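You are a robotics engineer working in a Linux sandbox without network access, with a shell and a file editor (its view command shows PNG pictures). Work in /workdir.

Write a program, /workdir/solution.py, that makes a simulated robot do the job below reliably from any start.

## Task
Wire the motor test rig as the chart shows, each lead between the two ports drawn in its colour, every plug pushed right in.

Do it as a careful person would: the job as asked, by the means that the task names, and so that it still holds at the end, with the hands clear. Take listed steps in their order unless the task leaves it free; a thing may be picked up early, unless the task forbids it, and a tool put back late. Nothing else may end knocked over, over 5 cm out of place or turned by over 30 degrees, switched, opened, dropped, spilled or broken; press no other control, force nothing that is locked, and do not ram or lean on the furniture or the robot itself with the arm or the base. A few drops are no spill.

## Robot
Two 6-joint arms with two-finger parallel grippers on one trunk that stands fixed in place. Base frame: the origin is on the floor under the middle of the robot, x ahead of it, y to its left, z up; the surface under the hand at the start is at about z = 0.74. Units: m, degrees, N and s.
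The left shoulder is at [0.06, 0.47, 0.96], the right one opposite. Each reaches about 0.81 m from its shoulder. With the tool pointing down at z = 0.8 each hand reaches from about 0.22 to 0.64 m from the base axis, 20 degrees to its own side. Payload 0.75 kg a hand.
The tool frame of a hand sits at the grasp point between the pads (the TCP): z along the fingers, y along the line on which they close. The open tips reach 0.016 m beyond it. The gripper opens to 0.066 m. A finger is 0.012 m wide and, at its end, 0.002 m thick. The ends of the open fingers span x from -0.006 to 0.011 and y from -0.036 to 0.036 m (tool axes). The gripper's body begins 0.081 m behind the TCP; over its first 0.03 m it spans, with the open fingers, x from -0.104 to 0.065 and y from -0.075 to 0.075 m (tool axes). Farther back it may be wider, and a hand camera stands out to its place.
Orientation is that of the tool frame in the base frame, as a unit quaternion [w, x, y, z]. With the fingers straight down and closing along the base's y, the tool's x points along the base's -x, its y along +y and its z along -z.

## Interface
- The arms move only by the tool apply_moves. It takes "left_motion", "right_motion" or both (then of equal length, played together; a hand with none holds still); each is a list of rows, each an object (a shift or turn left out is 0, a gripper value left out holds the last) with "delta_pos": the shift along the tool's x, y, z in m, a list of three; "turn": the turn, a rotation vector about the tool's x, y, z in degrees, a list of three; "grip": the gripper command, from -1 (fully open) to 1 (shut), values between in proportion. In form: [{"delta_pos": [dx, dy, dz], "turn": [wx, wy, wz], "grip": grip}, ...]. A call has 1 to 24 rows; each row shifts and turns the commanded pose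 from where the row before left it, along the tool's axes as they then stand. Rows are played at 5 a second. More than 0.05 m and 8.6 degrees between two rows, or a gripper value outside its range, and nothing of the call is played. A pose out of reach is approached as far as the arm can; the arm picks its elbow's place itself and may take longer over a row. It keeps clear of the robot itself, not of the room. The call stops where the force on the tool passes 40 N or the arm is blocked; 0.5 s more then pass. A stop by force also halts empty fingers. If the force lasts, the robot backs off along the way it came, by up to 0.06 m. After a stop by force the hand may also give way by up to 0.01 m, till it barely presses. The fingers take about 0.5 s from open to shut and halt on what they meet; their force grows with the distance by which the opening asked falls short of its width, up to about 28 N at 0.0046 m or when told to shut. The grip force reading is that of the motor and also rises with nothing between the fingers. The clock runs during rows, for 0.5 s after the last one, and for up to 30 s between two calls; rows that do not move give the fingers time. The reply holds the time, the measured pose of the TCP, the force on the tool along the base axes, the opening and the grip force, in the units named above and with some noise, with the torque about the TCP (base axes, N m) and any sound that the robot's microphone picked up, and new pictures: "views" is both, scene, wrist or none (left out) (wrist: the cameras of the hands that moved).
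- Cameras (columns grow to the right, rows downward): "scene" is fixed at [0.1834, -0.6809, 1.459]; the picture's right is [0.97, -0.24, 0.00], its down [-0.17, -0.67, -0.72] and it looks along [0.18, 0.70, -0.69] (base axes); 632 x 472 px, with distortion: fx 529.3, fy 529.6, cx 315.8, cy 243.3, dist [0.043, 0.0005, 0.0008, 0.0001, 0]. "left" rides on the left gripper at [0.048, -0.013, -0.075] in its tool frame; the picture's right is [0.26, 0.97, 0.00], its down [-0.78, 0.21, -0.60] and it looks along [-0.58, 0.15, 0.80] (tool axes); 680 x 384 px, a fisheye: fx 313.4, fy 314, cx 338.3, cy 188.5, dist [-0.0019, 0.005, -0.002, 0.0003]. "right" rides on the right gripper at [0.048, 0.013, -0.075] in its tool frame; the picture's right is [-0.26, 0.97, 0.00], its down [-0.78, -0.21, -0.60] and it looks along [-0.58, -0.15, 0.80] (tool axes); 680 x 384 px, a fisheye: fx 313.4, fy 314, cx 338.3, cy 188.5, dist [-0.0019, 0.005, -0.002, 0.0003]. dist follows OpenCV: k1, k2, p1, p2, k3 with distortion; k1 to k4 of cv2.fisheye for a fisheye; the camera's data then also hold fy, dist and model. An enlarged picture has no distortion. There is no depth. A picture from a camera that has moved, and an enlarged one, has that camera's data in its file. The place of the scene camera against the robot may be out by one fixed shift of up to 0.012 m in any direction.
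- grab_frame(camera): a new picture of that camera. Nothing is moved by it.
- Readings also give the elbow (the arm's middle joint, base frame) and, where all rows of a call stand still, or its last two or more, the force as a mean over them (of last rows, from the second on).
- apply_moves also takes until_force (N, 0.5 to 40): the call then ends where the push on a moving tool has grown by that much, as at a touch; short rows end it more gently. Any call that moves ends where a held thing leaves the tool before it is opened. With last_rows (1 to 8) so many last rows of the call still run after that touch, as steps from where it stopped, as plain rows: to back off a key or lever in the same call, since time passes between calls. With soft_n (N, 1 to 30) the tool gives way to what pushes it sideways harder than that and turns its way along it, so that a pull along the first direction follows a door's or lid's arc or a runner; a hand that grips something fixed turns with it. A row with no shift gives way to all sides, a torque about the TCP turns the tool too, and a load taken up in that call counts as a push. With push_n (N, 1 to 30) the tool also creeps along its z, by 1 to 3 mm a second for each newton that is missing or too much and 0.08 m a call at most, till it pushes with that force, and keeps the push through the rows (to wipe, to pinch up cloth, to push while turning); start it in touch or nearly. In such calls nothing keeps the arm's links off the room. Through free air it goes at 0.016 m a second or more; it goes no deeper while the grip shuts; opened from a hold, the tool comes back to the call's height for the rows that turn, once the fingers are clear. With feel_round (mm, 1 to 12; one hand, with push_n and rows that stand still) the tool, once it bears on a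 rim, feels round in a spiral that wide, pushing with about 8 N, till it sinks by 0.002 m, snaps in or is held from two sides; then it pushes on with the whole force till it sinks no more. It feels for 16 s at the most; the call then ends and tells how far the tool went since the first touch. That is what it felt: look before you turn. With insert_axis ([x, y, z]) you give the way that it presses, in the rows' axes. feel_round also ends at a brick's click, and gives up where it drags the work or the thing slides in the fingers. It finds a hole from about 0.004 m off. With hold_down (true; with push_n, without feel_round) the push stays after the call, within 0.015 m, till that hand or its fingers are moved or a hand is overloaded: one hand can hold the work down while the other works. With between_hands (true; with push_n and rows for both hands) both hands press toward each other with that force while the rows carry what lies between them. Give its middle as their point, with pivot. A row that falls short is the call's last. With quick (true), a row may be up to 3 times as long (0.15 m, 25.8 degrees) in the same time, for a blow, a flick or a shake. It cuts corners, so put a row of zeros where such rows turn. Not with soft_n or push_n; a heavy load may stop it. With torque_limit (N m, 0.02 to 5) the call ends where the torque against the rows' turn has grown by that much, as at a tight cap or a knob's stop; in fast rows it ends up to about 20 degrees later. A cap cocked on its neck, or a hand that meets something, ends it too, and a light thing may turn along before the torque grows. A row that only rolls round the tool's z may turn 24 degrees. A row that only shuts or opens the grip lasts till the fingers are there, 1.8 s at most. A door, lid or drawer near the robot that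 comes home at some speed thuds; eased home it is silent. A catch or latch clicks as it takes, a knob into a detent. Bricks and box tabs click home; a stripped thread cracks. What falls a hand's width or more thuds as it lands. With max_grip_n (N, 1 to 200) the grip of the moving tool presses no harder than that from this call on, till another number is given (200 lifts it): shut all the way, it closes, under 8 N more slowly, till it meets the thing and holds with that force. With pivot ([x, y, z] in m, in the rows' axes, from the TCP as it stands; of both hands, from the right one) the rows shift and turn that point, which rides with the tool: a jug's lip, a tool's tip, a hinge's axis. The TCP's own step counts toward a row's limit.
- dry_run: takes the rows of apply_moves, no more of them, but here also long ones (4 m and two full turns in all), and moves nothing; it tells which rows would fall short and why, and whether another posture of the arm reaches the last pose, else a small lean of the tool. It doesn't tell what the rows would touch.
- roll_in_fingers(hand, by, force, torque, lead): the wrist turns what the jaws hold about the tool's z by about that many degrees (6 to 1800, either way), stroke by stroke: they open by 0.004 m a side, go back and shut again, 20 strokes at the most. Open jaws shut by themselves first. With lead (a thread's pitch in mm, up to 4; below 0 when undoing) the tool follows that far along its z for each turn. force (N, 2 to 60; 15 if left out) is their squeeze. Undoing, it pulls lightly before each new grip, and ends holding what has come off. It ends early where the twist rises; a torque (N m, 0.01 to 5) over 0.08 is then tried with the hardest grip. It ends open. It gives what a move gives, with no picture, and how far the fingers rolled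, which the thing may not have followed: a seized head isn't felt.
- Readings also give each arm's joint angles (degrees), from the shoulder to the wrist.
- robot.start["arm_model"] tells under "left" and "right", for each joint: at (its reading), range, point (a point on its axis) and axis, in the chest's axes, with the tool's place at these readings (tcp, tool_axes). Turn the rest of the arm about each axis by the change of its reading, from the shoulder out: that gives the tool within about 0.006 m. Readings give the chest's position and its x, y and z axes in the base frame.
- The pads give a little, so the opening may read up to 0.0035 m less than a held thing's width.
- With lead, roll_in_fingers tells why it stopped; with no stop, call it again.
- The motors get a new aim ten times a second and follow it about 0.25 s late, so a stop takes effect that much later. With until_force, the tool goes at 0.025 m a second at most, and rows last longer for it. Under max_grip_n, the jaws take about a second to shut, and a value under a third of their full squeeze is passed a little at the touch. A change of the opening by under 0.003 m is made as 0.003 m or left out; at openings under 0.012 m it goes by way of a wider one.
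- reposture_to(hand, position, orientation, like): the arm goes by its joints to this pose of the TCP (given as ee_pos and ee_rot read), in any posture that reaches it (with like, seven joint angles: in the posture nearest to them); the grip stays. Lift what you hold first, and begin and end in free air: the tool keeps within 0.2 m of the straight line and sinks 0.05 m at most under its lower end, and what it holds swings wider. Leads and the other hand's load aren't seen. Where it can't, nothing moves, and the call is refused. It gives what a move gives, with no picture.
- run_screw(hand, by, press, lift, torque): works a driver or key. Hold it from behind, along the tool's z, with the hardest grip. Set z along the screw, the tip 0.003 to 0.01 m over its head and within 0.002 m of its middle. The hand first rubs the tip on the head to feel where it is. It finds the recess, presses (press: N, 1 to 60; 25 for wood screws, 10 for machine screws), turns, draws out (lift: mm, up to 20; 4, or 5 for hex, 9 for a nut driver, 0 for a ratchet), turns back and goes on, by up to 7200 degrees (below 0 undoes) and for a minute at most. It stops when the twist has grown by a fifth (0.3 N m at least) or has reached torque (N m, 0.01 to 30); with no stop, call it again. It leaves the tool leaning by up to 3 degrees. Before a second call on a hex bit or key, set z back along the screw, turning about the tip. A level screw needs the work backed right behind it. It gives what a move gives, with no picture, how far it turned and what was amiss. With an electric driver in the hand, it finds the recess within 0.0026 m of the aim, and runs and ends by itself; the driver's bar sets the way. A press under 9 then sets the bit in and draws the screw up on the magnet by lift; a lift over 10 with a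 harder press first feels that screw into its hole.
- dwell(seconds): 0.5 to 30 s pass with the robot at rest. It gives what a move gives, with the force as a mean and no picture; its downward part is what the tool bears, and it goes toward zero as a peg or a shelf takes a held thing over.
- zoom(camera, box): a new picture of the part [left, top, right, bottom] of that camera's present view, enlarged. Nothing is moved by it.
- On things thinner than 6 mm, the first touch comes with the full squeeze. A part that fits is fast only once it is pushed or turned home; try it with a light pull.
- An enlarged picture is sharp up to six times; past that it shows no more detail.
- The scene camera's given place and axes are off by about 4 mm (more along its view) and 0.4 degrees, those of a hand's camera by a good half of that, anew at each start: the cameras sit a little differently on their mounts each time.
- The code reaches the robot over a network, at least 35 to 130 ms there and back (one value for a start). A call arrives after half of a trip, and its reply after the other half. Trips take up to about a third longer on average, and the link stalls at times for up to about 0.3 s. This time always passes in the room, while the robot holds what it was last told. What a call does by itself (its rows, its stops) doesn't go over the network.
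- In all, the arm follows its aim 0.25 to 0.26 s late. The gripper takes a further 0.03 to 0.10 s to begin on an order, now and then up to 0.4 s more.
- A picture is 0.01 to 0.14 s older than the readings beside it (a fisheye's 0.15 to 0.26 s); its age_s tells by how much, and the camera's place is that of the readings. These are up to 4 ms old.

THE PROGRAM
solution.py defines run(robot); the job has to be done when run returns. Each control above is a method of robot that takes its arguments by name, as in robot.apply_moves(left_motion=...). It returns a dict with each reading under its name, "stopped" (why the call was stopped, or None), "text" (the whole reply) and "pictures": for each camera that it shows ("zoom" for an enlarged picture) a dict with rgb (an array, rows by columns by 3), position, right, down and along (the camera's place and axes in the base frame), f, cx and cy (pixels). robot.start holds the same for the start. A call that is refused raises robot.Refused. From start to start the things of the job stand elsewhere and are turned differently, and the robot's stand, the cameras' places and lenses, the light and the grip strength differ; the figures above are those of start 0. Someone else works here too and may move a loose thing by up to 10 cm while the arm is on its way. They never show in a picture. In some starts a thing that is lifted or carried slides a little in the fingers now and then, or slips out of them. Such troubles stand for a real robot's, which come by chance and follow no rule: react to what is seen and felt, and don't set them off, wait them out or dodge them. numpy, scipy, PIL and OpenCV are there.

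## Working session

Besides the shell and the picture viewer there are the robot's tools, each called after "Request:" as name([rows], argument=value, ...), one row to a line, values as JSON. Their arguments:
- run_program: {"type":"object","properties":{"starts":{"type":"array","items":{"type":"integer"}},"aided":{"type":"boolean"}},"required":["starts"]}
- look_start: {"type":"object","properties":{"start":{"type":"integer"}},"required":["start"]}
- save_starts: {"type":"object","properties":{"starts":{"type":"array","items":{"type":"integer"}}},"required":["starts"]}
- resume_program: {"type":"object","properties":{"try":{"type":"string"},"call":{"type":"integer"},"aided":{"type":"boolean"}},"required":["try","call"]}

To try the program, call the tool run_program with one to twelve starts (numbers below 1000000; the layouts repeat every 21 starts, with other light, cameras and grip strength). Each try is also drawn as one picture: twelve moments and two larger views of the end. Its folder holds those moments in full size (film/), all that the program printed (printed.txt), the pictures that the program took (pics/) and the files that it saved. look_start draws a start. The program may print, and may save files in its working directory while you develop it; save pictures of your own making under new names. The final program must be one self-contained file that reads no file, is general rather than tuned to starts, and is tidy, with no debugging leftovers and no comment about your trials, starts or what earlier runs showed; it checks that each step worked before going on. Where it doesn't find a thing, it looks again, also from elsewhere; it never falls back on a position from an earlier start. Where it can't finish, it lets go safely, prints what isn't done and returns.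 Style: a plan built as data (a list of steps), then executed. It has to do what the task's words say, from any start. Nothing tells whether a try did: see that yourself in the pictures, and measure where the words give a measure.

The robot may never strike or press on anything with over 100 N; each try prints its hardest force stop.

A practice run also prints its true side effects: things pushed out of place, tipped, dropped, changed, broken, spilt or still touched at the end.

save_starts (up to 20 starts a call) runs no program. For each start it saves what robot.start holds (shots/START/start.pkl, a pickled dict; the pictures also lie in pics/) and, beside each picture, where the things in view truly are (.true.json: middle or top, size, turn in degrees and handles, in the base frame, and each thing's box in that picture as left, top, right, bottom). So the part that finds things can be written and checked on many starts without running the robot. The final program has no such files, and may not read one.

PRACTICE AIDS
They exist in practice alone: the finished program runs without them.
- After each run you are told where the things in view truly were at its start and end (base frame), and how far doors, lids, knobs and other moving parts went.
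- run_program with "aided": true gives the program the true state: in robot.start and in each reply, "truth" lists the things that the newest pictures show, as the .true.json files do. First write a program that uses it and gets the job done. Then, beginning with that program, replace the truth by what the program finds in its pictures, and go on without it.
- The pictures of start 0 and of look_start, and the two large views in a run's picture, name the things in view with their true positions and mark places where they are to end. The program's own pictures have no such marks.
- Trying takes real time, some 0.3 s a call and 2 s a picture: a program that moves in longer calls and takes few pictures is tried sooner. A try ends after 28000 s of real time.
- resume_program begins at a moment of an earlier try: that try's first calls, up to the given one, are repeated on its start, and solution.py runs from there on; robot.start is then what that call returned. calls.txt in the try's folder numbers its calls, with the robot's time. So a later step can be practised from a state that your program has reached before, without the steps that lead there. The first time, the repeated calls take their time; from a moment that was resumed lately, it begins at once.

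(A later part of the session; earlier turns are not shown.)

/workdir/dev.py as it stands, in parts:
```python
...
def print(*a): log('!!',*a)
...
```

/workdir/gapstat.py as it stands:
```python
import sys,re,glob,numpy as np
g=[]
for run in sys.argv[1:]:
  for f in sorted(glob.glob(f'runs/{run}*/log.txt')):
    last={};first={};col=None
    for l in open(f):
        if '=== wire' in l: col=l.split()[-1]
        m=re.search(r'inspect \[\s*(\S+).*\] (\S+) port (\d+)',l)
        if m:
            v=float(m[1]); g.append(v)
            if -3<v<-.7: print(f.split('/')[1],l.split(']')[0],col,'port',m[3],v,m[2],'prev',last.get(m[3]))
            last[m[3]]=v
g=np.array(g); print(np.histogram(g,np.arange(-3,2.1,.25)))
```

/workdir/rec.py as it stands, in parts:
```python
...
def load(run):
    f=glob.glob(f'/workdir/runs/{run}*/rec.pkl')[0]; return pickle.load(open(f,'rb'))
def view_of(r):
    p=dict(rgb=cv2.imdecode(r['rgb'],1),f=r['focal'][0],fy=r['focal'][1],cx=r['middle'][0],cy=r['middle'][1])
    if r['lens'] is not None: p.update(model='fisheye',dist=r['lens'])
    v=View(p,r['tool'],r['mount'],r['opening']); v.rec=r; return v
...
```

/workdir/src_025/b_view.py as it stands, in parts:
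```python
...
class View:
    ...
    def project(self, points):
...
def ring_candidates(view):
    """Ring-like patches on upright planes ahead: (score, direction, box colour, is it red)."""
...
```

Request:
run_program(starts=[97,92,103,96,85,86,87,88,94,95])

```text
start 97: the program ran to its end; ended at 1172 s after 672 calls; force stops 0; side effects: none; picture: runs/026_start97/film.png
truly, at the start (base frame, m): red test lead middle [0.3, 0.471, 0.743]; red plug middle [0.422, 0.48, 0.746], turned -98.0 degrees; red plug middle [0.414, 0.427, 0.746], turned -98.0 degrees; black test lead middle [0.264, 0.18, 0.744]; black plug middle [0.385, 0.161, 0.746], turned -111.0 degrees; black plug middle [0.365, 0.11, 0.746], turned -113.0 degrees; white test lead middle [0.31, 0.003, 0.743]; white plug middle [0.427, -0.033, 0.746], turned -120.0 degrees; white plug middle [0.4, -0.079, 0.746], turned -120.0 degrees; yellow test lead middle [0.281, 0.252, 0.744]; yellow plug middle [0.399, 0.29, 0.746], turned -85.0 degrees; yellow plug middle [0.401, 0.236, 0.746], turned -85.0 degrees; blue test lead middle [0.283, -0.153, 0.743]; blue plug middle [0.406, -0.149, 0.746], turned -101.0 degrees; blue plug middle [0.396, -0.202, 0.746], turned -101.0 degrees; green test lead middle [0.311, 0.062, 0.745]
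truly, at the end (base frame, m): red test lead middle [0.412, 0.284, 0.776]; red plug middle [0.476, 0.365, 0.785], turned -89.0 degrees; red plug middle [0.477, 0.155, 0.785], turned -91.0 degrees; black test lead middle [0.371, 0.227, 0.77]; black plug middle [0.477, 0.122, 0.785], turned 74.0 degrees; black plug middle [0.477, 0.325, 0.785], turned -61.0 degrees; white test lead middle [0.386, 0.146, 0.77]; white plug middle [0.476, 0.23, 0.785], turned -89.0 degrees; white plug middle [0.476, 0.089, 0.785], turned 83.0 degrees; yellow test lead middle [0.391, -0.038, 0.77]; yellow plug middle [0.477, 0.056, 0.785], turned -90.0 degrees; yellow plug middle [0.477, -0.092, 0.785], turned 79.0 degrees; blue test lead middle [0.444, -0.051, 0.763]; blue plug middle [0.477, 0.023, 0.785], turned -90.0 degrees; blue plug middle [0.477, -0.158, 0.785], turned -90.0 degrees; green test lead middle [0.363, -0.077, 0.762]
seated [0, 1, 2, 3, 4, 5, 6, 7, 8, 9, 10, 11]

start 92: the program ran to its end; ended at 818 s after 468 calls; force stops 0; side effects: none; picture: runs/026_start92/film.png
truly, at the start (base frame, m): red test lead middle [0.341, 0.459, 0.743]; red plug middle [0.456, 0.415, 0.746], turned -124.0 degrees; red plug middle [0.425, 0.37, 0.746], turned -124.0 degrees; black test lead middle [0.317, 0.038, 0.743]; black plug middle [0.409, 0.119, 0.746], turned -61.0 degrees; black plug middle [0.435, 0.072, 0.746], turned -61.0 degrees; white test lead middle [0.311, -0.156, 0.743]; white plug middle [0.423, -0.116, 0.746], turned -86.0 degrees; white plug middle [0.434, -0.169, 0.746], turned -85.0 degrees; yellow test lead middle [0.285, 0.16, 0.743]; yellow plug middle [0.394, 0.217, 0.746], turned -75.0 degrees; yellow plug middle [0.407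, 0.164, 0.746], turned -75.0 degrees; blue test lead middle [0.275, -0.238, 0.743]; blue plug middle [0.396, -0.257, 0.746], turned -112.0 degrees; blue plug middle [0.376, -0.308, 0.746], turned -112.0 degrees; green test lead middle [0.289, -0.064, 0.743]
truly, at the end (base frame, m): red test lead middle [0.411, 0.221, 0.775]; red plug middle [0.477, 0.315, 0.785], turned -90.0 degrees; red plug middle [0.477, 0.105, 0.785], turned -90.0 degrees; black test lead middle [0.373, 0.171, 0.761]; black plug middle [0.477, 0.275, 0.785], turned -90.0 degrees; black plug middle [0.477, 0.072, 0.785], turned 90.0 degrees; white test lead middle [0.378, 0.108, 0.766]; white plug middle [0.476, 0.039, 0.785], turned -90.0 degrees; white plug middle [0.476, 0.18, 0.785], turned -90.0 degrees; yellow test lead middle [0.409, -0.092, 0.764]; yellow plug middle [0.477, 0.006, 0.785], turned -90.0 degrees; yellow plug middle [0.477, -0.142, 0.785], turned -90.0 degrees; blue test lead middle [0.387, -0.117, 0.767]; blue plug middle [0.477, -0.027, 0.785], turned -90.0 degrees; blue plug middle [0.477, -0.208, 0.785], turned -91.0 degrees; green test lead middle [0.368, -0.133, 0.762]
seated [0, 1, 2, 3, 4, 5, 6, 7, 8, 9, 10, 11]

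start 103: the program ran to its end; ended at 1131 s after 648 calls; force stops 0; side effects: none; picture: runs/026_start103/film.png
truly, at the start (base frame, m): red test lead middle [0.34, 0.352, 0.743]; red plug middle [0.439, 0.424, 0.746], turned -67.0 degrees; red plug middle [0.46, 0.375, 0.746], turned -67.0 degrees; black test lead middle [0.29, 0.097, 0.743]; black plug middle [0.409, 0.123, 0.746], turned -90.0 degrees; black plug middle [0.409, 0.069, 0.746], turned -90.0 degrees; white test lead middle [0.296, -0.102, 0.744]; white plug middle [0.406, -0.062, 0.746], turned -90.0 degrees; white plug middle [0.423, -0.128, 0.746], turned -90.0 degrees; yellow test lead middle [0.357, 0.246, 0.743]; yellow plug middle [0.478, 0.27, 0.746], turned -91.0 degrees; yellow plug middle [0.476, 0.216, 0.746], turned -91.0 degrees; blue test lead middle [0.251, -0.288, 0.742]; blue plug middle [0.335, -0.198, 0.746], turned -56.0 degrees; blue plug middle [0.365, -0.243, 0.746], turned -56.0 degrees; green test lead middle [0.37, -0.059, 0.743]
truly, at the end (base frame, m): red test lead middle [0.461, 0.216, 0.773]; red plug middle [0.527, 0.315, 0.785], turned 63.0 degrees; red plug middle [0.527, 0.105, 0.785], turned -90.0 degrees; black test lead middle [0.421, 0.174, 0.761]; black plug middle [0.527, 0.275, 0.785], turned -90.0 degrees; black plug middle [0.527, 0.072, 0.785], turned -90.0 degrees; white test lead middle [0.413, 0.113, 0.764]; white plug middle [0.526, 0.18, 0.785], turned -90.0 degrees; white plug middle [0.526, 0.039, 0.785], turned -90.0 degrees; yellow test lead middle [0.43, -0.07, 0.768]; yellow plug middle [0.527, -0.142, 0.785], turned -90.0 degrees; yellow plug middle [0.527, 0.006, 0.785], turned -90.0 degrees; blue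 test lead middle [0.418, -0.109, 0.764]; blue plug middle [0.527, -0.027, 0.785], turned -90.0 degrees; blue plug middle [0.527, -0.208, 0.785], turned -90.0 degrees; green test lead middle [0.447, -0.086, 0.77]
seated [0, 1, 2, 3, 4, 5, 6, 7, 8, 9, 10, 11]

start 96: the program ran to its end; ended at 1106 s after 667 calls; force stops 0; side effects: none; picture: runs/026_start96/film.png
truly, at the start (base frame, m): red test lead middle [0.269, 0.25, 0.744]; red plug middle [0.346, 0.346, 0.746], turned -51.0 degrees; red plug middle [0.378, 0.305, 0.746], turned -54.0 degrees; black test lead middle [0.259, 0.139, 0.743]; black plug middle [0.382, 0.126, 0.746], turned -109.0 degrees; black plug middle [0.364, 0.075, 0.746], turned -109.0 degrees; white test lead middle [0.272, -0.137, 0.743]; white plug middle [0.383, -0.085, 0.746], turned -78.0 degrees; white plug middle [0.394, -0.138, 0.746], turned -78.0 degrees; yellow test lead middle [0.318, 0.212, 0.744]; yellow plug middle [0.441, 0.222, 0.746], turned -98.0 degrees; yellow plug middle [0.431, 0.168, 0.746], turned -98.0 degrees; blue test lead middle [0.378, -0.284, 0.743]; blue plug middle [0.499, -0.262, 0.746], turned -93.0 degrees; blue plug middle [0.497, -0.316, 0.746], turned -93.0 degrees; green test lead middle [0.311, 0.052, 0.743]
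truly, at the end (base frame, m): red test lead middle [0.372, 0.204, 0.764]; red plug middle [0.477, 0.105, 0.785], turned 90.0 degrees; red plug middle [0.477, 0.315, 0.785], turned 90.0 degrees; black test lead middle [0.39, 0.181, 0.775]; black plug middle [0.477, 0.275, 0.785], turned 88.0 degrees; black plug middle [0.477, 0.072, 0.785], turned -90.0 degrees; white test lead middle [0.378, 0.105, 0.769]; white plug middle [0.476, 0.039, 0.785], turned -90.0 degrees; yellow test lead middle [0.393, -0.084, 0.771]; yellow plug middle [0.477, 0.006, 0.785], turned -90.0 degrees; yellow plug middle [0.477, -0.142, 0.785], turned -90.0 degrees; blue test lead middle [0.366, -0.12, 0.769]; blue plug middle [0.477, -0.027, 0.785], turned -93.0 degrees; blue plug middle [0.477, -0.208, 0.785], turned -90.0 degrees; green test lead middle [0.362, -0.128, 0.764]; green plug middle [0.477, -0.06, 0.785], turned -89.0 degrees
seated [0, 1, 2, 3, 4, 5, 6, 7, 8, 9, 10, 11]

start 85: the program ran to its end; ended at 998 s after 608 calls; force stops 0; side effects: none; picture: runs/026_start85/film.png
truly, at the start (base frame, m): red test lead middle [0.47, 0.506, 0.743]; red plug middle [0.586, 0.548, 0.746], turned -83.0 degrees; red plug middle [0.593, 0.495, 0.746], turned -83.0 degrees; black test lead middle [0.312, 0.236, 0.744]; black plug middle [0.429, 0.208, 0.746], turned -117.0 degrees; black plug middle [0.411, 0.159, 0.746], turned -119.0 degrees; white test lead middle [0.356, 0.002, 0.743]; white plug middle [0.476, -0.005, 0.746], turned -106.0 degrees; white plug middle [0.465, -0.059, 0.746], turned -111.0 degrees; yellow test lead middle [0.357, 0.291, 0.743]; yellow plug middle [0.478, 0.313, 0.746], turned -92.0 degrees; yellow plug middle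 [0.475, 0.259, 0.746], turned -91.0 degrees; blue test lead middle [0.446, -0.239, 0.743]; blue plug middle [0.561, -0.195, 0.746], turned -82.0 degrees; blue plug middle [0.569, -0.249, 0.746], turned -82.0 degrees; green test lead middle [0.304, 0.079, 0.744]
truly, at the end (base frame, m): red test lead middle [0.426, 0.306, 0.763]; red plug middle [0.527, 0.205, 0.785], turned 90.0 degrees; black test lead middle [0.467, 0.293, 0.767]; black plug middle [0.527, 0.375, 0.785], turned -90.0 degrees; black plug middle [0.527, 0.172, 0.785], turned -90.0 degrees; white test lead middle [0.417, 0.208, 0.76]; white plug middle [0.526, 0.28, 0.785], turned -90.0 degrees; white plug middle [0.526, 0.139, 0.785], turned -90.0 degrees; yellow test lead middle [0.432, 0.03, 0.763]; yellow plug middle [0.527, -0.042, 0.785], turned -90.0 degrees; yellow plug middle [0.527, 0.106, 0.785], turned -90.0 degrees; blue test lead middle [0.426, -0.013, 0.765]; blue plug middle [0.527, 0.073, 0.785], turned 90.0 degrees; blue plug middle [0.527, -0.108, 0.785], turned -90.0 degrees; green test lead middle [0.428, -0.025, 0.765]; green plug middle [0.527, -0.075, 0.785], turned -91.0 degrees
seated [0, 1, 2, 3, 4, 5, 6, 7, 8, 9, 10, 11]

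start 86: the program ran to its end; ended at 910 s after 550 calls; force stops 0; side effects: none; picture: runs/026_start86/film.png
truly, at the start (base frame, m): red test lead middle [0.269, 0.2, 0.745]; red plug middle [0.391, 0.23, 0.746], turned -88.0 degrees; red plug middle [0.385, 0.173, 0.747], turned -88.0 degrees; black test lead middle [0.336, 0.153, 0.744]; black plug middle [0.45, 0.094, 0.746], turned -127.0 degrees; black plug middle [0.406, 0.058, 0.746], turned -127.0 degrees; white test lead middle [0.307, -0.232, 0.743]; white plug middle [0.391, -0.143, 0.746], turned -56.0 degrees; white plug middle [0.421, -0.187, 0.746], turned -56.0 degrees; yellow test lead middle [0.33, 0.186, 0.744]; yellow plug middle [0.45, 0.193, 0.746], turned -99.0 degrees; yellow plug middle [0.446, 0.14, 0.746], turned -103.0 degrees; blue test lead middle [0.353, -0.325, 0.743]; blue plug middle [0.466, -0.276, 0.746], turned -79.0 degrees; blue plug middle [0.476, -0.329, 0.746], turned -79.0 degrees; green test lead middle [0.372, -0.097, 0.743]
truly, at the end (base frame, m): red test lead middle [0.421, 0.16, 0.765]; red plug middle [0.527, 0.265, 0.785], turned -90.0 degrees; red plug middle [0.527, 0.055, 0.785], turned -90.0 degrees; black test lead middle [0.423, 0.11, 0.764]; black plug middle [0.527, 0.225, 0.785], turned -90.0 degrees; black plug middle [0.527, 0.022, 0.785], turned -90.0 degrees; white test lead middle [0.435, 0.083, 0.766]; white plug middle [0.526, -0.011, 0.785], turned -90.0 degrees; white plug middle [0.526, 0.13, 0.785], turned -90.0 degrees; yellow test lead middle [0.433, -0.108, 0.77]; yellow plug middle [0.527, -0.192, 0.785], turned 80.0 degrees; yellow plug middle [0.527, -0.044, 0.785], turned -89.0 degrees; blue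 test lead middle [0.459, -0.178, 0.774]; green test lead middle [0.413, -0.173, 0.761]; green plug middle [0.527, -0.11, 0.785], turned -90.0 degrees; green plug middle [0.527, -0.225, 0.785], turned -90.0 degrees
seated [0, 1, 2, 3, 4, 5, 6, 7, 8, 9, 10, 11]

start 87: the program ran to its end; ended at 78 s after 53 calls; force stops 0; side effects: none; picture: runs/026_start87/film.png
truly, at the start (base frame, m): red test lead middle [0.294, 0.349, 0.743]; red plug middle [0.394, 0.427, 0.746], turned -66.0 degrees; red plug middle [0.414, 0.366, 0.746], turned -65.0 degrees; black test lead middle [0.343, 0.173, 0.743]; black plug middle [0.456, 0.219, 0.746], turned -80.0 degrees; black plug middle [0.466, 0.165, 0.746], turned -80.0 degrees; white test lead middle [0.361, -0.087, 0.743]; white plug middle [0.467, -0.026, 0.746], turned -73.0 degrees; white plug middle [0.483, -0.077, 0.746], turned -73.0 degrees; yellow test lead middle [0.361, 0.315, 0.744]; yellow plug middle [0.463, 0.323, 0.746], turned -111.0 degrees; yellow plug middle [0.49, 0.264, 0.746], turned -105.0 degrees; blue test lead middle [0.273, -0.261, 0.743]; blue plug middle [0.359, -0.173, 0.746], turned -57.0 degrees; blue plug middle [0.388, -0.218, 0.746], turned -57.0 degrees; green test lead middle [0.327, 0.083, 0.743]
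truly, at the end (base frame, m): red test lead middle [0.294, 0.349, 0.743]; red plug middle [0.394, 0.427, 0.746], turned -66.0 degrees; red plug middle [0.414, 0.366, 0.746], turned -65.0 degrees; black test lead middle [0.343, 0.173, 0.743]; black plug middle [0.456, 0.219, 0.746], turned -80.0 degrees; black plug middle [0.466, 0.165, 0.746], turned -80.0 degrees; white test lead middle [0.361, -0.087, 0.743]; white plug middle [0.467, -0.026, 0.746], turned -73.0 degrees; white plug middle [0.483, -0.077, 0.746], turned -73.0 degrees; yellow test lead middle [0.361, 0.315, 0.744]; yellow plug middle [0.463, 0.323, 0.746], turned -111.0 degrees; yellow plug middle [0.49, 0.264, 0.746], turned -105.0 degrees; blue test lead middle [0.273, -0.261, 0.743]; blue plug middle [0.359, -0.173, 0.746], turned -57.0 degrees; blue plug middle [0.388, -0.218, 0.746], turned -57.0 degrees; green test lead middle [0.327, 0.083, 0.743]
seated None

start 88: the program ran to its end; ended at 825 s after 475 calls; force stops 0; side effects: none; picture: runs/026_start88/film.png
truly, at the start (base frame, m): red test lead middle [0.312, 0.325, 0.743]; red plug middle [0.425, 0.277, 0.746], turned -126.0 degrees; red plug middle [0.394, 0.233, 0.746], turned -126.0 degrees; black test lead middle [0.319, 0.063, 0.744]; black plug middle [0.441, 0.074, 0.746], turned -98.0 degrees; black plug middle [0.434, 0.02, 0.746], turned -98.0 degrees; white test lead middle [0.303, -0.178, 0.743]; white plug middle [0.424, -0.186, 0.746], turned -107.0 degrees; white plug middle [0.409, -0.238, 0.746], turned -107.0 degrees; yellow test lead middle [0.354, 0.125, 0.743]; yellow plug middle [0.454, 0.195, 0.746], turned -68.0 degrees; yellow plug middle [0.475, 0.145, 0.746], turned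 -68.0 degrees; blue test lead middle [0.48, -0.353, 0.743]; blue plug middle [0.595, -0.397, 0.746], turned -124.0 degrees; blue plug middle [0.565, -0.442, 0.746], turned -124.0 degrees; green test lead middle [0.345, -0.063, 0.743]
truly, at the end (base frame, m): red test lead middle [0.438, 0.108, 0.774]; red plug middle [0.527, 0.005, 0.785], turned -90.0 degrees; red plug middle [0.527, 0.215, 0.785], turned -90.0 degrees; black test lead middle [0.495, 0.061, 0.77]; black plug middle [0.527, 0.175, 0.785], turned -90.0 degrees; black plug middle [0.527, -0.028, 0.785], turned -90.0 degrees; white test lead middle [0.489, 0.036, 0.763]; white plug middle [0.526, 0.08, 0.785], turned -90.0 degrees; white plug middle [0.526, -0.061, 0.785], turned -90.0 degrees; yellow test lead middle [0.452, -0.142, 0.774]; yellow plug middle [0.527, -0.242, 0.785], turned -117.0 degrees; yellow plug middle [0.527, -0.094, 0.785], turned 90.0 degrees; blue test lead middle [0.44, -0.21, 0.763]; blue plug middle [0.527, -0.127, 0.785], turned -90.0 degrees; blue plug middle [0.527, -0.308, 0.785], turned -90.0 degrees; green test lead middle [0.484, -0.177, 0.76]
seated [0, 1, 2, 3, 4, 5, 6, 7, 8, 9, 10, 11]

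start 94: the program ran to its end; ended at 924 s after 533 calls; force stops 0; side effects: none; picture: runs/026_start94/film.png
truly, at the start (base frame, m): red test lead middle [0.384, 0.489, 0.743]; red plug middle [0.499, 0.444, 0.746], turned -124.0 degrees; red plug middle [0.468, 0.399, 0.746], turned -124.0 degrees; black test lead middle [0.333, 0.093, 0.746]; black plug middle [0.413, 0.172, 0.746], turned -67.0 degrees; black plug middle [0.458, 0.136, 0.746], turned -62.0 degrees; white test lead middle [0.333, -0.03, 0.743]; white plug middle [0.45, -0.065, 0.746], turned -119.0 degrees; white plug middle [0.424, -0.112, 0.746], turned -119.0 degrees; yellow test lead middle [0.31, 0.345, 0.743]; yellow plug middle [0.43, 0.322, 0.746], turned -114.0 degrees; yellow plug middle [0.409, 0.272, 0.746], turned -114.0 degrees; blue test lead middle [0.338, -0.143, 0.743]; blue plug middle [0.459, -0.162, 0.746], turned -111.0 degrees; blue plug middle [0.439, -0.212, 0.746], turned -111.0 degrees; green test lead middle [0.358, 0.074, 0.743]
truly, at the end (base frame, m): red test lead middle [0.463, 0.27, 0.774]; red plug middle [0.526, 0.365, 0.785], turned -90.0 degrees; red plug middle [0.527, 0.155, 0.785], turned -90.0 degrees; black test lead middle [0.425, 0.219, 0.762]; black plug middle [0.527, 0.325, 0.785], turned -90.0 degrees; black plug middle [0.527, 0.122, 0.785], turned 90.0 degrees; white test lead middle [0.428, 0.158, 0.768]; white plug middle [0.526, 0.089, 0.785], turned -90.0 degrees; white plug middle [0.526, 0.23, 0.785], turned -90.0 degrees; yellow test lead middle [0.447, -0.031, 0.768]; yellow plug middle [0.527, -0.092, 0.785], turned -90.0 degrees; yellow plug middle [0.527, 0.056, 0.785], turned -90.0 degrees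; blue test lead middle [0.445, -0.05, 0.765]; blue plug middle [0.527, 0.023, 0.785], turned 86.0 degrees; blue plug middle [0.527, -0.158, 0.785], turned -90.0 degrees; green test lead middle [0.426, -0.053, 0.773]
seated [0, 1, 2, 3, 4, 5, 6, 7, 8, 9, 10, 11]

start 95: the program ran to its end; ended at 854 s after 507 calls; force stops 0; side effects: none; picture: runs/026_start95/film.png
truly, at the start (base frame, m): red test lead middle [0.271, 0.429, 0.743]; red plug middle [0.388, 0.47, 0.746], turned -83.0 degrees; red plug middle [0.392, 0.416, 0.746], turned -78.0 degrees; black test lead middle [0.362, 0.147, 0.743]; black plug middle [0.47, 0.206, 0.746], turned -74.0 degrees; black plug middle [0.485, 0.154, 0.746], turned -74.0 degrees; white test lead middle [0.362, -0.063, 0.743]; white plug middle [0.465, 0.002, 0.746], turned -71.0 degrees; white plug middle [0.483, -0.049, 0.746], turned -71.0 degrees; yellow test lead middle [0.355, 0.376, 0.744]; yellow plug middle [0.475, 0.386, 0.746], turned -98.0 degrees; yellow plug middle [0.472, 0.337, 0.746], turned -97.0 degrees; blue test lead middle [0.329, -0.207, 0.743]; blue plug middle [0.406, -0.111, 0.746], turned -51.0 degrees; blue plug middle [0.439, -0.153, 0.746], turned -51.0 degrees; green test lead middle [0.349, 0.049, 0.743]
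truly, at the end (base frame, m): red test lead middle [0.468, 0.295, 0.776]; red plug middle [0.527, 0.415, 0.785], turned -89.0 degrees; red plug middle [0.527, 0.205, 0.785], turned -90.0 degrees; black test lead middle [0.471, 0.254, 0.768]; black plug middle [0.527, 0.375, 0.785], turned -89.0 degrees; black plug middle [0.527, 0.172, 0.785], turned -90.0 degrees; white test lead middle [0.481, 0.164, 0.765]; white plug middle [0.526, 0.28, 0.785], turned -89.0 degrees; white plug middle [0.526, 0.139, 0.785], turned -90.0 degrees; yellow test lead middle [0.432, 0.03, 0.767]; yellow plug middle [0.527, -0.042, 0.785], turned -90.0 degrees; yellow plug middle [0.527, 0.106, 0.785], turned -90.0 degrees; blue test lead middle [0.43, -0.015, 0.774]; blue plug middle [0.527, -0.108, 0.785], turned -90.0 degrees; blue plug middle [0.527, 0.073, 0.785], turned -90.0 degrees; green test lead middle [0.424, -0.023, 0.76]
seated [0, 1, 2, 3, 4, 5, 6, 7, 8, 9, 10, 11]
```

```bash
cd /workdir; cat runs/026_start87/log.txt | cut -c1-200; python3 summ.py 026 900; python3 gapstat.py 026
```

```text
[p5 c17] cal right [ 0.1 -0.1  0.1  0.3 -0.8 -1.8] [-1.3  0.2  0.6] [0.5337 0.0762 0.0047]
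[p11 c30] !! g: the left camera does not find the ports
[p16 c40] !! g: the left camera does not find the ports
[p21 c50] !! g: the left camera does not find the ports
[p21 c52] !! Not done: the leads red, black, white, yellow, green, blue.
[p21 c52] seated None
[p21 c52] end 77.7
026_start103 end 1131.0 s, 215 pics, 647 calls seated 12
   bla: *13 AFRESH@39 pop@42 *16 *13 | whi: *16 gone@77 M@83 gone@85 M@91 gone@93 AFRESH@104 pop@107 *13 s1 *13 | gre: *13 EDGE0.82@132 *13 | yel: *13x2 | red: *13 *16 | blu: *13 s3 nbtw@182 gone@184 s2 OVER@187 AFRESH@188 pop@191 *13 *16 | gre: !! All leads are wired as the chart shows.@215
026_start85 end 998.3 s, 193 pics, 607 calls seated 12
   bla: *13 s1 *16 | whi: *13x2 | gre: *13 M@63 *13 | yel: s3 OVER@83 s4 OVER@90 s3 thud@94 !! yellow lead: the yellow plug is not seen clearly in the fingers@95 s1 OVER@99 s5 cl12.6@103 s3 cl0.0@107 s4 OVER@111 s2 cl12.2@115 s4 *13 s5 *13 | red: *16 *13 | blu: *13 M@160 s1 *13 | blu: iOUT-1.1@180 AGAIN@180 | gre: !! All leads are wired as the chart shows.@193
026_start86 end 909.4 s, 174 pics, 549 calls seated 12
   bla: *13 s1 *13 | whi: s4 *13 M@51 *13 | gre: *13 *16 | yel: P@80 s1 OVER@83 P@84 s4 *13x2 | red: *13 AFRESH@124 pop@127 *13x2 | blu: *13 *16 | bla: iOUT-0.8@161 AGAIN@161 | gre: !! All leads are wired as the chart shows.@174
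026_start87 end 77.7 s, 21 pics, 52 calls seated None
    !! g: the left camera does not find the ports |  !! g: the left camera does not find the ports |  !! g: the left camera does not find the ports |  !! Not done: the leads red, black, white, yellow, green, blue.
026_start88 end 825.3 s, 144 pics, 474 calls seated 12
   bla: *13 M@30 s1 *13 | whi: *13 M@51 *13 | gre: *13x2 | yel: P@81 s1 *13x2 | red: *13x2 | blu: *13 s1 *16 | gre: !! All leads are wired as the chart shows.@144
026_start92 end 817.7 s, 145 pics, 467 calls seated 12
   bla: *13x2 | whi: P@38 *13x2 | gre: *13 AFRESH@68 pop@71 *13x2 | yel: *13 s4 *16 | red: *13 *16 | blu: *13x2 | gre: !! All leads are wired as the chart shows.@145
026_start94 end 923.5 s, 162 pics, 532 calls seated 12
   gre: *13x2 | yel: *13 M@51 s4 bad@59 *13 | bla: *13x2 | red: *13 *16 | whi: P@99 *13x2 | blu: *13 M@133 AFRESH@138 pop@141 *13x2 | gre: !! All leads are wired as the chart shows.@162
026_start95 end 853.8 s, 159 pics, 506 calls seated 12
   bla: *19 s2 bad@37 *13 | whi: *13x2 | gre: *13 M@73 s1 *13 | yel: *13x2 | red: *16 *13 | blu: *13 M@129x2 *13 | gre: !! All leads are wired as the chart shows.@159
026_start96 end 1105.5 s, 203 pics, 666 calls seated 12
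   bla: s1 *13 *16 | whi: P@39 *13x2 | gre: *13 AFRESH@72 pop@75 *13x2 | yel: s5 OVER@91 s2 *13 cl12.5@106 s5 bad@114 *16 | red: *16 AFRESH@141 pop@144 *16 *13 | blu: thud@161 SLIP@161 *13 AFRESH@172 pop@175 *16x2 iOUT-1.@190 AGAIN@190 | gre: !! All leads are wired as the chart shows.@203
026_start97 end 1171.6 s, 198 pics, 671 calls seated 12
   whi: s2 *13x2 | blu: *16 s1 *13 | gre: *13 AFRESH@75 pop@78 *16 *13 | yel: *13 s5 cl0.0@101 s3 cl2.4@104 M@105 gone@107 AFRESH@108 pop@111 *13 s3 bad@119 OVER@122 AFRESH@123 pop@126 *13 s4 bad@133 M@134 AFRESH@139 pop@142 *13x2 | bla: *16 *13 | red: *13 s5 *16 | gre: !! All leads are wired as the chart shows.@198
026_start85 [p180 c567 blue port 11 -1.1 0.78 prev 0.3
026_start86 [p161 c513 black port 1 -0.8 0.67 prev 0.8
026_start96 [p190 c630 blue port 7 -1.0 0.69 prev None
(array([ 0,  0,  0,  0,  0,  0,  0,  1,  2,  0,  4, 11, 50, 77, 75, 12,  6,
        2,  5,  3]), array([-3.  , -2.75, -2.5 , -2.25, -2.  , -1.75, -1.5 , -1.25, -1.  ,
       -0.75, -0.5 , -0.25,  0.  ,  0.25,  0.5 ,  0.75,  1.  ,  1.25,
        1.5 ,  1.75,  2.  ]))
```

```bash
cd /workdir; python3 rec.py 026_start87 3 .66 0:2,6:11; sed -n 359,464p src/b_view.py
```

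```text
# ---------------------------------------------------------------- port rings

def ring_candidates(view):
    """Ring-like patches on upright planes ahead: (score, direction, box colour, is it red)."""
    radius = np.hypot(*np.mgrid[-14:15, -14:15])
    bands = [((radius >= a) & (radius <= b)).astype(np.float32) for a, b in ((0, 1.5), (4, 6.6), (9.8, 11.5))]
    y, z = np.meshgrid(np.arange(0.6, -0.45, -0.001), np.arange(0.86, 0.71, -0.001))
    found = []
    for x in (0.44, 0.47, 0.5, 0.535, 0.57, 0.61):
        points = np.stack([0 * y + x, y, z], -1)
        colours = view.sample(points, view.lab)
        hole, ring, panel = (cv2.filter2D(colours, -1, band / band.sum()) for band in bands)
        unevenness = sum(cv2.filter2D((colours ** 2).sum(-1), -1, band / band.sum()) - (mean ** 2).sum(-1)
                         for band, mean in zip(bands[1:], (ring, panel)))
        holed = np.maximum(ramp((ring - hole)[..., 0] / (ring[..., 0] + 5), 0, 0.15), (panel - ring)[..., 0] > 5)
        score = np.linalg.norm(ring - panel, axis=-1) / np.sqrt(np.maximum(unevenness, 0) + 6) * holed
        score *= view.shows(points) & (unit(points - view.eye)[..., 0] > 0.4)
        for i, j in np.argwhere((score == cv2.dilate(score, np.ones((9, 9)))) & (score > 2.8)):
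            light, _, yellowness = panel[i, j]
            box = "blue" if yellowness < -10 else "yellow" if yellowness > 30 else "white" if light > 50 else "dark"
            found.append((score[i, j], unit(points[i, j] - view.eye), box, ring[i, j, 1] > 20))
    distinct = []
    for candidate in sorted(found, key=lambda candidate: -candidate[0]):
        if all(np.linalg.norm(candidate[1] - other[1]) > 0.025 for other in distinct):
            distinct.append(candidate)
    return distinct[:18]


def find_port_row(view, expected, tolerance):
    """Match the row of ports to the ring-like patches: their places, not far off the expected ones, or None."""
    candidates = ring_candidates(view)
    if len(candidates) < 4:
        return None
    sight = np.array([candidate[1] for candidate in candidates])
    worth = np.array([[min(score, 5) * (box == port_box) * (red == name.endswith("+")) for name, _, port_box in PORTS]
                      for score, _, box, red in candidates])
    guesses = [(a, i, b, j, turn) for (a, i), (b, j) in itertools.product(np.argwhere(worth > 0), repeat=2)
               if j > i and sight[a] @ sight[b] < 0.999 for turn in range(-16, 17, 2)]
    if not guesses:
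        return None
    a, i, b, j, turn = np.array(guesses).T
    normal = unit(np.cross(sight[a], sight[b]))
    along = np.c_[np.sin(np.radians(turn)), -np.cos(np.radians(turn)), 0 * turn]
    tilt = (along * normal).sum(1)
    along = unit(along - normal * tilt[:, None])
    reach = ((np.cross(sight[b], along) * normal).sum(1) * (PORT_ACROSS[j] - PORT_ACROSS[i])
             / (np.cross(sight[a], sight[b]) * normal).sum(1))
    rows = (sight[a] * reach[:, None])[:, None] + (PORT_ACROSS - PORT_ACROSS[i][:, None])[..., None] * along[:, None]
    rows = rows[(np.abs(tilt) < 0.17) & (reach > 0) & (np.abs(view.eye[2] + rows[:, 5, 2] - PORT_HEIGHT) < 0.05)]
    nearest = np.linalg.norm(expected - view.eye, axis=1).argmin()
    rows = rows[np.linalg.norm(np.cross(unit(rows[:, nearest]), expected[nearest] - view.eye), axis=1) < tolerance]
    if not len(rows):
        return None
    miss = np.sqrt(np.maximum((rows ** 2).sum(-1, keepdims=True) - (rows @ sight.T) ** 2, 0))
    support = (worth.T * ramp(miss, 0.005, 0.001)).max(2).sum(1)
    return view.eye + rows[support.argmax()] if support.max() > 22 else None


def measure_ring(view, centre, axes, search, solids=()):
    """Find a port's ring near that place, on a panel with these axes: centre and covariance, or None."""
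    turn = np.linspace(0, 2 * np.pi, 90, endpoint=False)
    spokes = np.outer(np.cos(turn), axes[:, 1]) + np.outer(np.sin(turn), axes[:, 2])
    sight = unit(centre - view.eye)
    pixel = view.pixel_size(centre)
    blur = pixel / max(sight @ axes[:, 0], 0.1)
    if blur > 0.0022:
        return None

    def visible(points):
        return view.shows(points, 0.01) & clear_of(view.eye, solids, points, 0.001)

    shifts = grid(axes[:, 1], axes[:, 2], search, search, 0.0005)
    rim = centre + shifts[:, None] + spokes[::2] * RING_RADIUS
    apart = spokes[::2] * max(0.0007, 1.2 * blur)
    seen = visible(rim)[..., None]
    steps = (view.sample(rim - apart, view.lab) - view.sample(rim + apart, view.lab)) * seen
    mean = steps.sum(1) / np.maximum(seen.sum(1), 1)
    scatter = (((steps - mean[:, None]) * seen) ** 2).sum((1, 2)) / np.maximum(seen.sum((1, 2)), 1)
    score = np.linalg.norm(mean, axis=1) / np.sqrt(scatter + 16) * np.sqrt(seen.mean((1, 2)))
    if score.max() < 0.7:
        return None
    start = centre = centre + shifts[score.argmax()]
    tint = view.lab @ (unit(mean[score.argmax()]) / np.linalg.norm(mean[score.argmax()])).astype(np.float32)

    def contrast(inside, outside):
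        return ramp(view.sample(inside, tint) - view.sample(outside, tint), 0, 0.6)

    for span in (0.0015, 0.001, 0.0007):
        span = max(span, 2 * pixel)
        points = centre + spokes * RING_RADIUS
        seen = visible(points)
        if seen.mean() < 0.3:
            return None
        normals = unit(np.cross(np.cross(axes[:, 0], spokes[seen]), points[seen] - view.eye))
        offsets, strength = view.edge_offsets(points[seen], normals, span, contrast)
        shift, information = robust_solution(normals, offsets, ramp(strength, 0.3, 2), span / 3,
                                             np.eye(3) * (pixel / 0.01) ** 2, start - centre)
        centre = centre + shift
    matched = np.abs(offsets - normals @ shift) < max(0.0002, 0.7 * pixel)
    if matched.mean() < 0.7 or matched.sum() < 25:
        return None
    floor = np.eye(3) * (0.0001 ** 2 + (0.15 * pixel) ** 2)
    floor += np.outer(sight, sight) * (0.008 * np.linalg.norm(centre - view.eye)) ** 2
    return centre, np.linalg.inv(information + 1e-6 * np.eye(3)) * pixel ** 2 + floor
```

View /workdir/v/a.png

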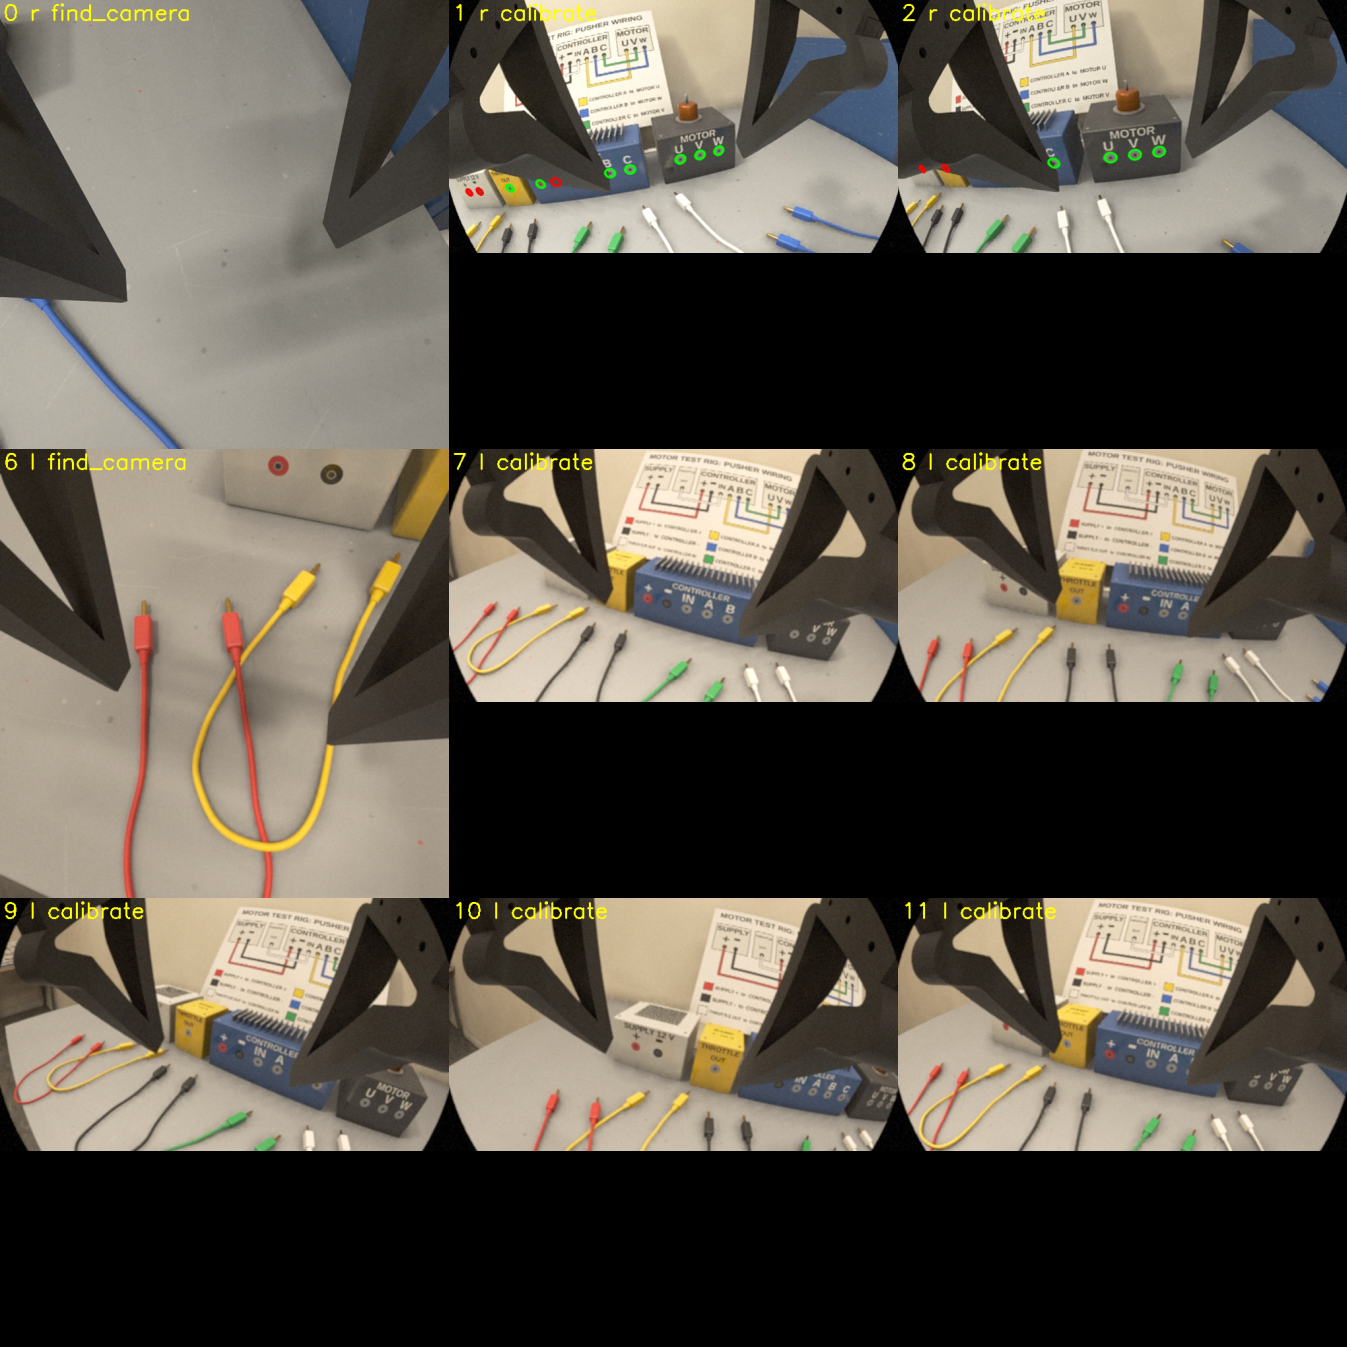

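```bash
cd /workdir; cat off.py; sed -n 1,148p src/b_view.py; ls runs/*/rec.pkl | wc -l
```

```text
import pickle,sys,time,numpy as np,cv2
cv2.setNumThreads(1)
np.set_printoptions(precision=4,suppress=True,linewidth=200)
import glob
for f in sorted(glob.glob('/workdir/src/[a-d]_*.py')): exec(compile(open(f).read(),f,'exec'))
class Fake:
    def __init__(s,st): s.start=st; s.pic=None
    def grab_frame(s,camera): return {'pictures':{camera:s.pic}}
def draw(view,plugs,S=1):
    im=view.rgb[:,:,::-1].copy()
    for col,p in plugs:
        for u in view.project(next(plug_outline(view,p.pose,col,.0015))): cv2.circle(im,tuple(np.round(u*16).astype(int)),14,(255,0,255),-1,cv2.LINE_AA,4)
    im=im[::-1,::-1].copy()
    for col,p in plugs:
        u=np.array(im.shape[1::-1])-view.project(p.pose[:3,3]); cv2.putText(im,'%s %.2f'%(col[:3],p.score),(int(u[0])-30,int(u[1])),0,.6,(0,255,255),2)
    return im
# ---------------------------------------------------------------- pictures

class View:
    """A picture of a hand camera, with the pose and opening of the hand that took it."""

    def __init__(self, picture, tool, mount, opening):
        self.rgb = picture["rgb"]
        self.focal = np.array([picture["f"], picture.get("fy", picture["f"])])
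        self.middle = np.array([picture["cx"], picture["cy"]])
        self.lens = np.array(picture["dist"]) if picture.get("model") == "fisheye" else None
        self.mount, self.opening = mount, opening
        self.set_tool(tool)
        self.smooth = cv2.GaussianBlur(self.rgb.astype(np.float32), (0, 0), 0.8)
        self.lab = cv2.cvtColor(self.smooth / 255, cv2.COLOR_RGB2Lab)
        self.cues = {}

    def set_tool(self, tool):
        self.tool = tool
        camera = tool @ self.mount
        self.eye, self.axes = camera[:3, 3], camera[:3, :3]

    def project(self, points):
        local = (np.asarray(points) - self.eye) @ self.axes
        if self.lens is None:
            flat = local[..., :2] / np.maximum(local[..., 2:], 1e-3)
        else:
            radius = np.hypot(local[..., 0], local[..., 1]) + 1e-12
            angle = np.arctan2(radius, local[..., 2])
            bent = angle * np.polyval(np.r_[self.lens[::-1], 1], angle ** 2)
            flat = local[..., :2] * (bent / radius)[..., None]
        return flat * self.focal + self.middle

    def sample(self, points, image):
        pixels = self.project(points).astype(np.float32)
        count = pixels.size // 2
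        table = np.zeros((count // 1024 + 1, 1024, 2), np.float32)
        table.reshape(-1, 2)[:count] = pixels.reshape(-1, 2)
        values = cv2.remap(image, table, None, cv2.INTER_LINEAR, borderMode=cv2.BORDER_REPLICATE)
        return values.reshape((-1,) + image.shape[2:])[:count].reshape(pixels.shape[:-1] + image.shape[2:])

    def pixel_size(self, point):
        return np.linalg.norm(point - self.eye) / self.focal[0]

    def finger_edges(self):
        """For each finger: its edges and the outward normals of the planes of sight through them."""
        for side in (1, -1):
            edges = placed(self.tool, (FINGER_EDGES + Y * self.opening / 2) * [1, side, 1])
            normals = unit(np.cross(edges[:, 0] - self.eye, edges[:, 1] - self.eye))
            within = (edges[0, 0] + edges[2, 1]) / 2 - self.eye
            yield edges, -normals * np.sign(normals @ within)[:, None]

    def shows(self, points, margin=0.006):
        """Which points lie in the picture and clear of the fingers by that angle."""
        pixels, sight = self.project(points), unit(points - self.eye)
        seen = (pixels > 3).all(-1) & (pixels < np.array(self.rgb.shape[1::-1]) - 4).all(-1)
        seen &= sight @ self.axes[:, 2] > 0.5
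        for _, normals in self.finger_edges():
            seen &= (sight @ normals.T).max(-1) > margin
        return seen

    def table_colour(self):
        spots = grid(X, Y, 0.12, 0.2, 0.004) + [self.tool[0, 3] - 0.03, self.tool[1, 3], TABLE]
        colours = self.sample(spots[self.shows(spots, 0.03)], self.smooth) + 3
        colours = colours[colours.min(1) > 0.62 * colours.max(1)]
        if len(colours) < 20:
            return np.full(3, 160.0)
        light = colours.sum(1)
        return np.median(colours[light >= 0.6 * np.percentile(light, 85)], 0)

    def cue(self, name):
        """An image that is about 1 higher on things of that colour than on the table."""
        if not self.cues:
            relative = (self.smooth + 3) / self.table_colour().astype(np.float32)
            r, g, b = cv2.split(relative)
            top = np.maximum(np.maximum(r, g), b)
            light, scale = np.log((r + g + b) / 3), top + 0.08
            warmth = (g - b) / np.maximum(r - b, 0.02)
            self.cues = {
                "red": ramp((r - g) / scale, 0.15, 0.4) * ramp(warmth, 0.45, 0.25),
                "yellow": ramp((np.minimum(r, g) - b) / scale, 0.08, 0.28) * ramp(warmth, 0.4, 0.6),
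                "green": ramp((g - np.maximum(r, b)) / scale, 0.08, 0.28),
                "blue": ramp((b - r) / scale, 0.15, 0.45) * ramp((b - g) / scale, 0.0, 0.15),
                "white": light / 0.3,
                "black": -light / 0.5,
                "brass": ramp((r - b) / scale, 0.1, 0.35) * ramp(warmth, 0.2, 0.4),
                "plain": ramp((top - np.minimum(np.minimum(r, g), b)) / scale, 0.4, 0.22),
            }
        return self.cues[name]

    def edge_offsets(self, points, normals, span, contrast=None):
        """How far along each normal the sharpest edge lies, and its step in colour.

        `contrast(inside, outside)` rates from 0 to 1 how well a pair of places suits the edge sought.
        """
        pixel = self.pixel_size(points.mean(0))
        step = max(span / 20, 0.5 * pixel)
        count = int(span / step) + 3
        places = points[:, None] + normals[:, None] * (np.arange(-count, count + 1) * step)[:, None]
        colours = self.sample(places, self.lab) * [1, 1.5, 1.5]
        slope = np.linalg.norm(colours[:, 2:] - colours[:, :-2], axis=-1)
        rated = slope
        if contrast:
            apart = normals[:, None] * max(2 * pixel, 1.5 * step)
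            rated = slope * contrast(places[:, 1:-1] - apart, places[:, 1:-1] + apart)
        row = np.arange(len(points))
        best = rated[:, 2:-2].argmax(1) + 2
        strength = rated[row, best] * max(1, pixel / step)
        best += np.stack([slope[row, best + k] for k in (-1, 0, 1)]).argmax(0) - 1
        low, peak, high = (slope[row, best + k] for k in (-1, 0, 1))
        fraction = np.clip(0.5 * (low - high) / np.minimum(low - 2 * peak + high, -1e-6), -1, 1)
        return (best + 1 - count + fraction) * step, strength


def camera_offset(view):
    """Where the camera truly sits against the open fingers: a shift in the tool frame, or None."""
    nominal, shade = view.mount, -np.log(view.lab[..., 0] + 5)
    t = np.linspace(0.12, 0.88, 14)[:, None]

    def darker_inside(inside, outside):
        return ramp(view.sample(inside, shade) - view.sample(outside, shade), 0, 0.4)

    def fitted(shift):
        """The shift that fits best near this one, and the share of each finger edge that then matches."""
        for span in (0.004, 0.003, 0.0015, 0.001):
            view.mount = shifted(nominal, shift)
            view.set_tool(view.tool)
            lines = [(a + t * (b - a), np.tile(normal, (len(t), 1)))
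                     for edges, normals in view.finger_edges() for (a, b), normal in zip(edges, normals)]
            points, normals = map(np.concatenate, zip(*lines))
            offsets, strength = view.edge_offsets(points, normals, span, darker_inside)
            rows = -normals @ view.tool[:3, :3]
            change, _ = robust_solution(rows, offsets, np.ones(len(rows)), span / 3, np.eye(3) * 0.01, -shift)
            shift = shift + change
        matched = (np.abs(offsets - rows @ change) < 0.0005) & (strength > 1.5)
        return shift, matched.reshape(len(lines), -1).mean(1)

    guesses = np.array(list(itertools.product((-0.004, 0, 0.004), repeat=3)))
    shift, matches = max(map(fitted, guesses), key=lambda fit: fit[1].mean())
    return shift if matches.min() > 0.5 and matches.mean() > 0.9 else None


# ---------------------------------------------------------------- plugs

@dataclass
class Sighting:
    pose: np.ndarray
    score: float

92
```

```bash
cd /workdir; cat > t6.py <<'EOF'
from rec import *
st,R,M=load('026_start87')
for i in (1,7,8,9,10,11):
    v=view_of(R[i]); c=ring_candidates(v)
    print(i,[(round(float(s),1),b,int(r),tuple(v.project(v.eye+d*.25).round().astype(int).tolist())) for s,d,b,r in c])
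EOF
python3 t6.py
```

```text
1 [(5.9, 'white', 0, (633, 93)), (5.6, 'dark', 0, (299, 148)), (5.4, 'dark', 0, (270, 155)), (5.1, 'yellow', 0, (587, 98)), (4.9, 'white', 1, (649, 92)), (4.9, 'dark', 0, (328, 142)), (4.8, 'blue', 0, (405, 126)), (3.5, 'dark', 1, (540, 104))]
7 [(6.9, 'dark', 1, (378, 157)), (6.4, 'dark', 0, (156, 103)), (4.9, 'dark', 0, (289, 133)), (4.8, 'dark', 0, (320, 141)), (4.2, 'dark', 0, (257, 125)), (4.1, 'blue', 0, (350, 149)), (4.1, 'dark', 0, (131, 97)), (3.9, 'dark', 0, (107, 93))]
8 [(7.2, 'dark', 1, (339, 142)), (6.7, 'yellow', 0, (409, 153)), (5.7, 'white', 1, (519, 173)), (4.5, 'dark', 0, (248, 131)), (4.4, 'dark', 0, (277, 135)), (3.7, 'dark', 0, (307, 139)), (3.2, 'dark', 0, (490, 168))]
9 [(7.1, 'dark', 1, (342, 157)), (5.1, 'yellow', 0, (394, 179)), (4.8, 'dark', 0, (289, 135)), (4.6, 'dark', 0, (260, 123)), (4.3, 'dark', 0, (100, 63)), (4.0, 'dark', 0, (75, 55)), (3.9, 'dark', 0, (126, 73))]
10 [(7.5, 'white', 0, (363, 148)), (6.7, 'white', 1, (397, 158)), (6.2, 'yellow', 0, (276, 124)), (4.6, 'dark', 0, (153, 95)), (4.2, 'dark', 0, (128, 90))]
11 [(7.4, 'dark', 1, (359, 147)), (5.1, 'yellow', 0, (423, 163)), (5.0, 'dark', 0, (265, 126)), (4.7, 'dark', 0, (296, 132)), (4.1, 'blue', 0, (328, 139)), (3.4, 'dark', 0, (118, 99)), (3.3, 'dark', 0, (141, 102)), (3.2, 'dark', 0, (98, 96))]
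```

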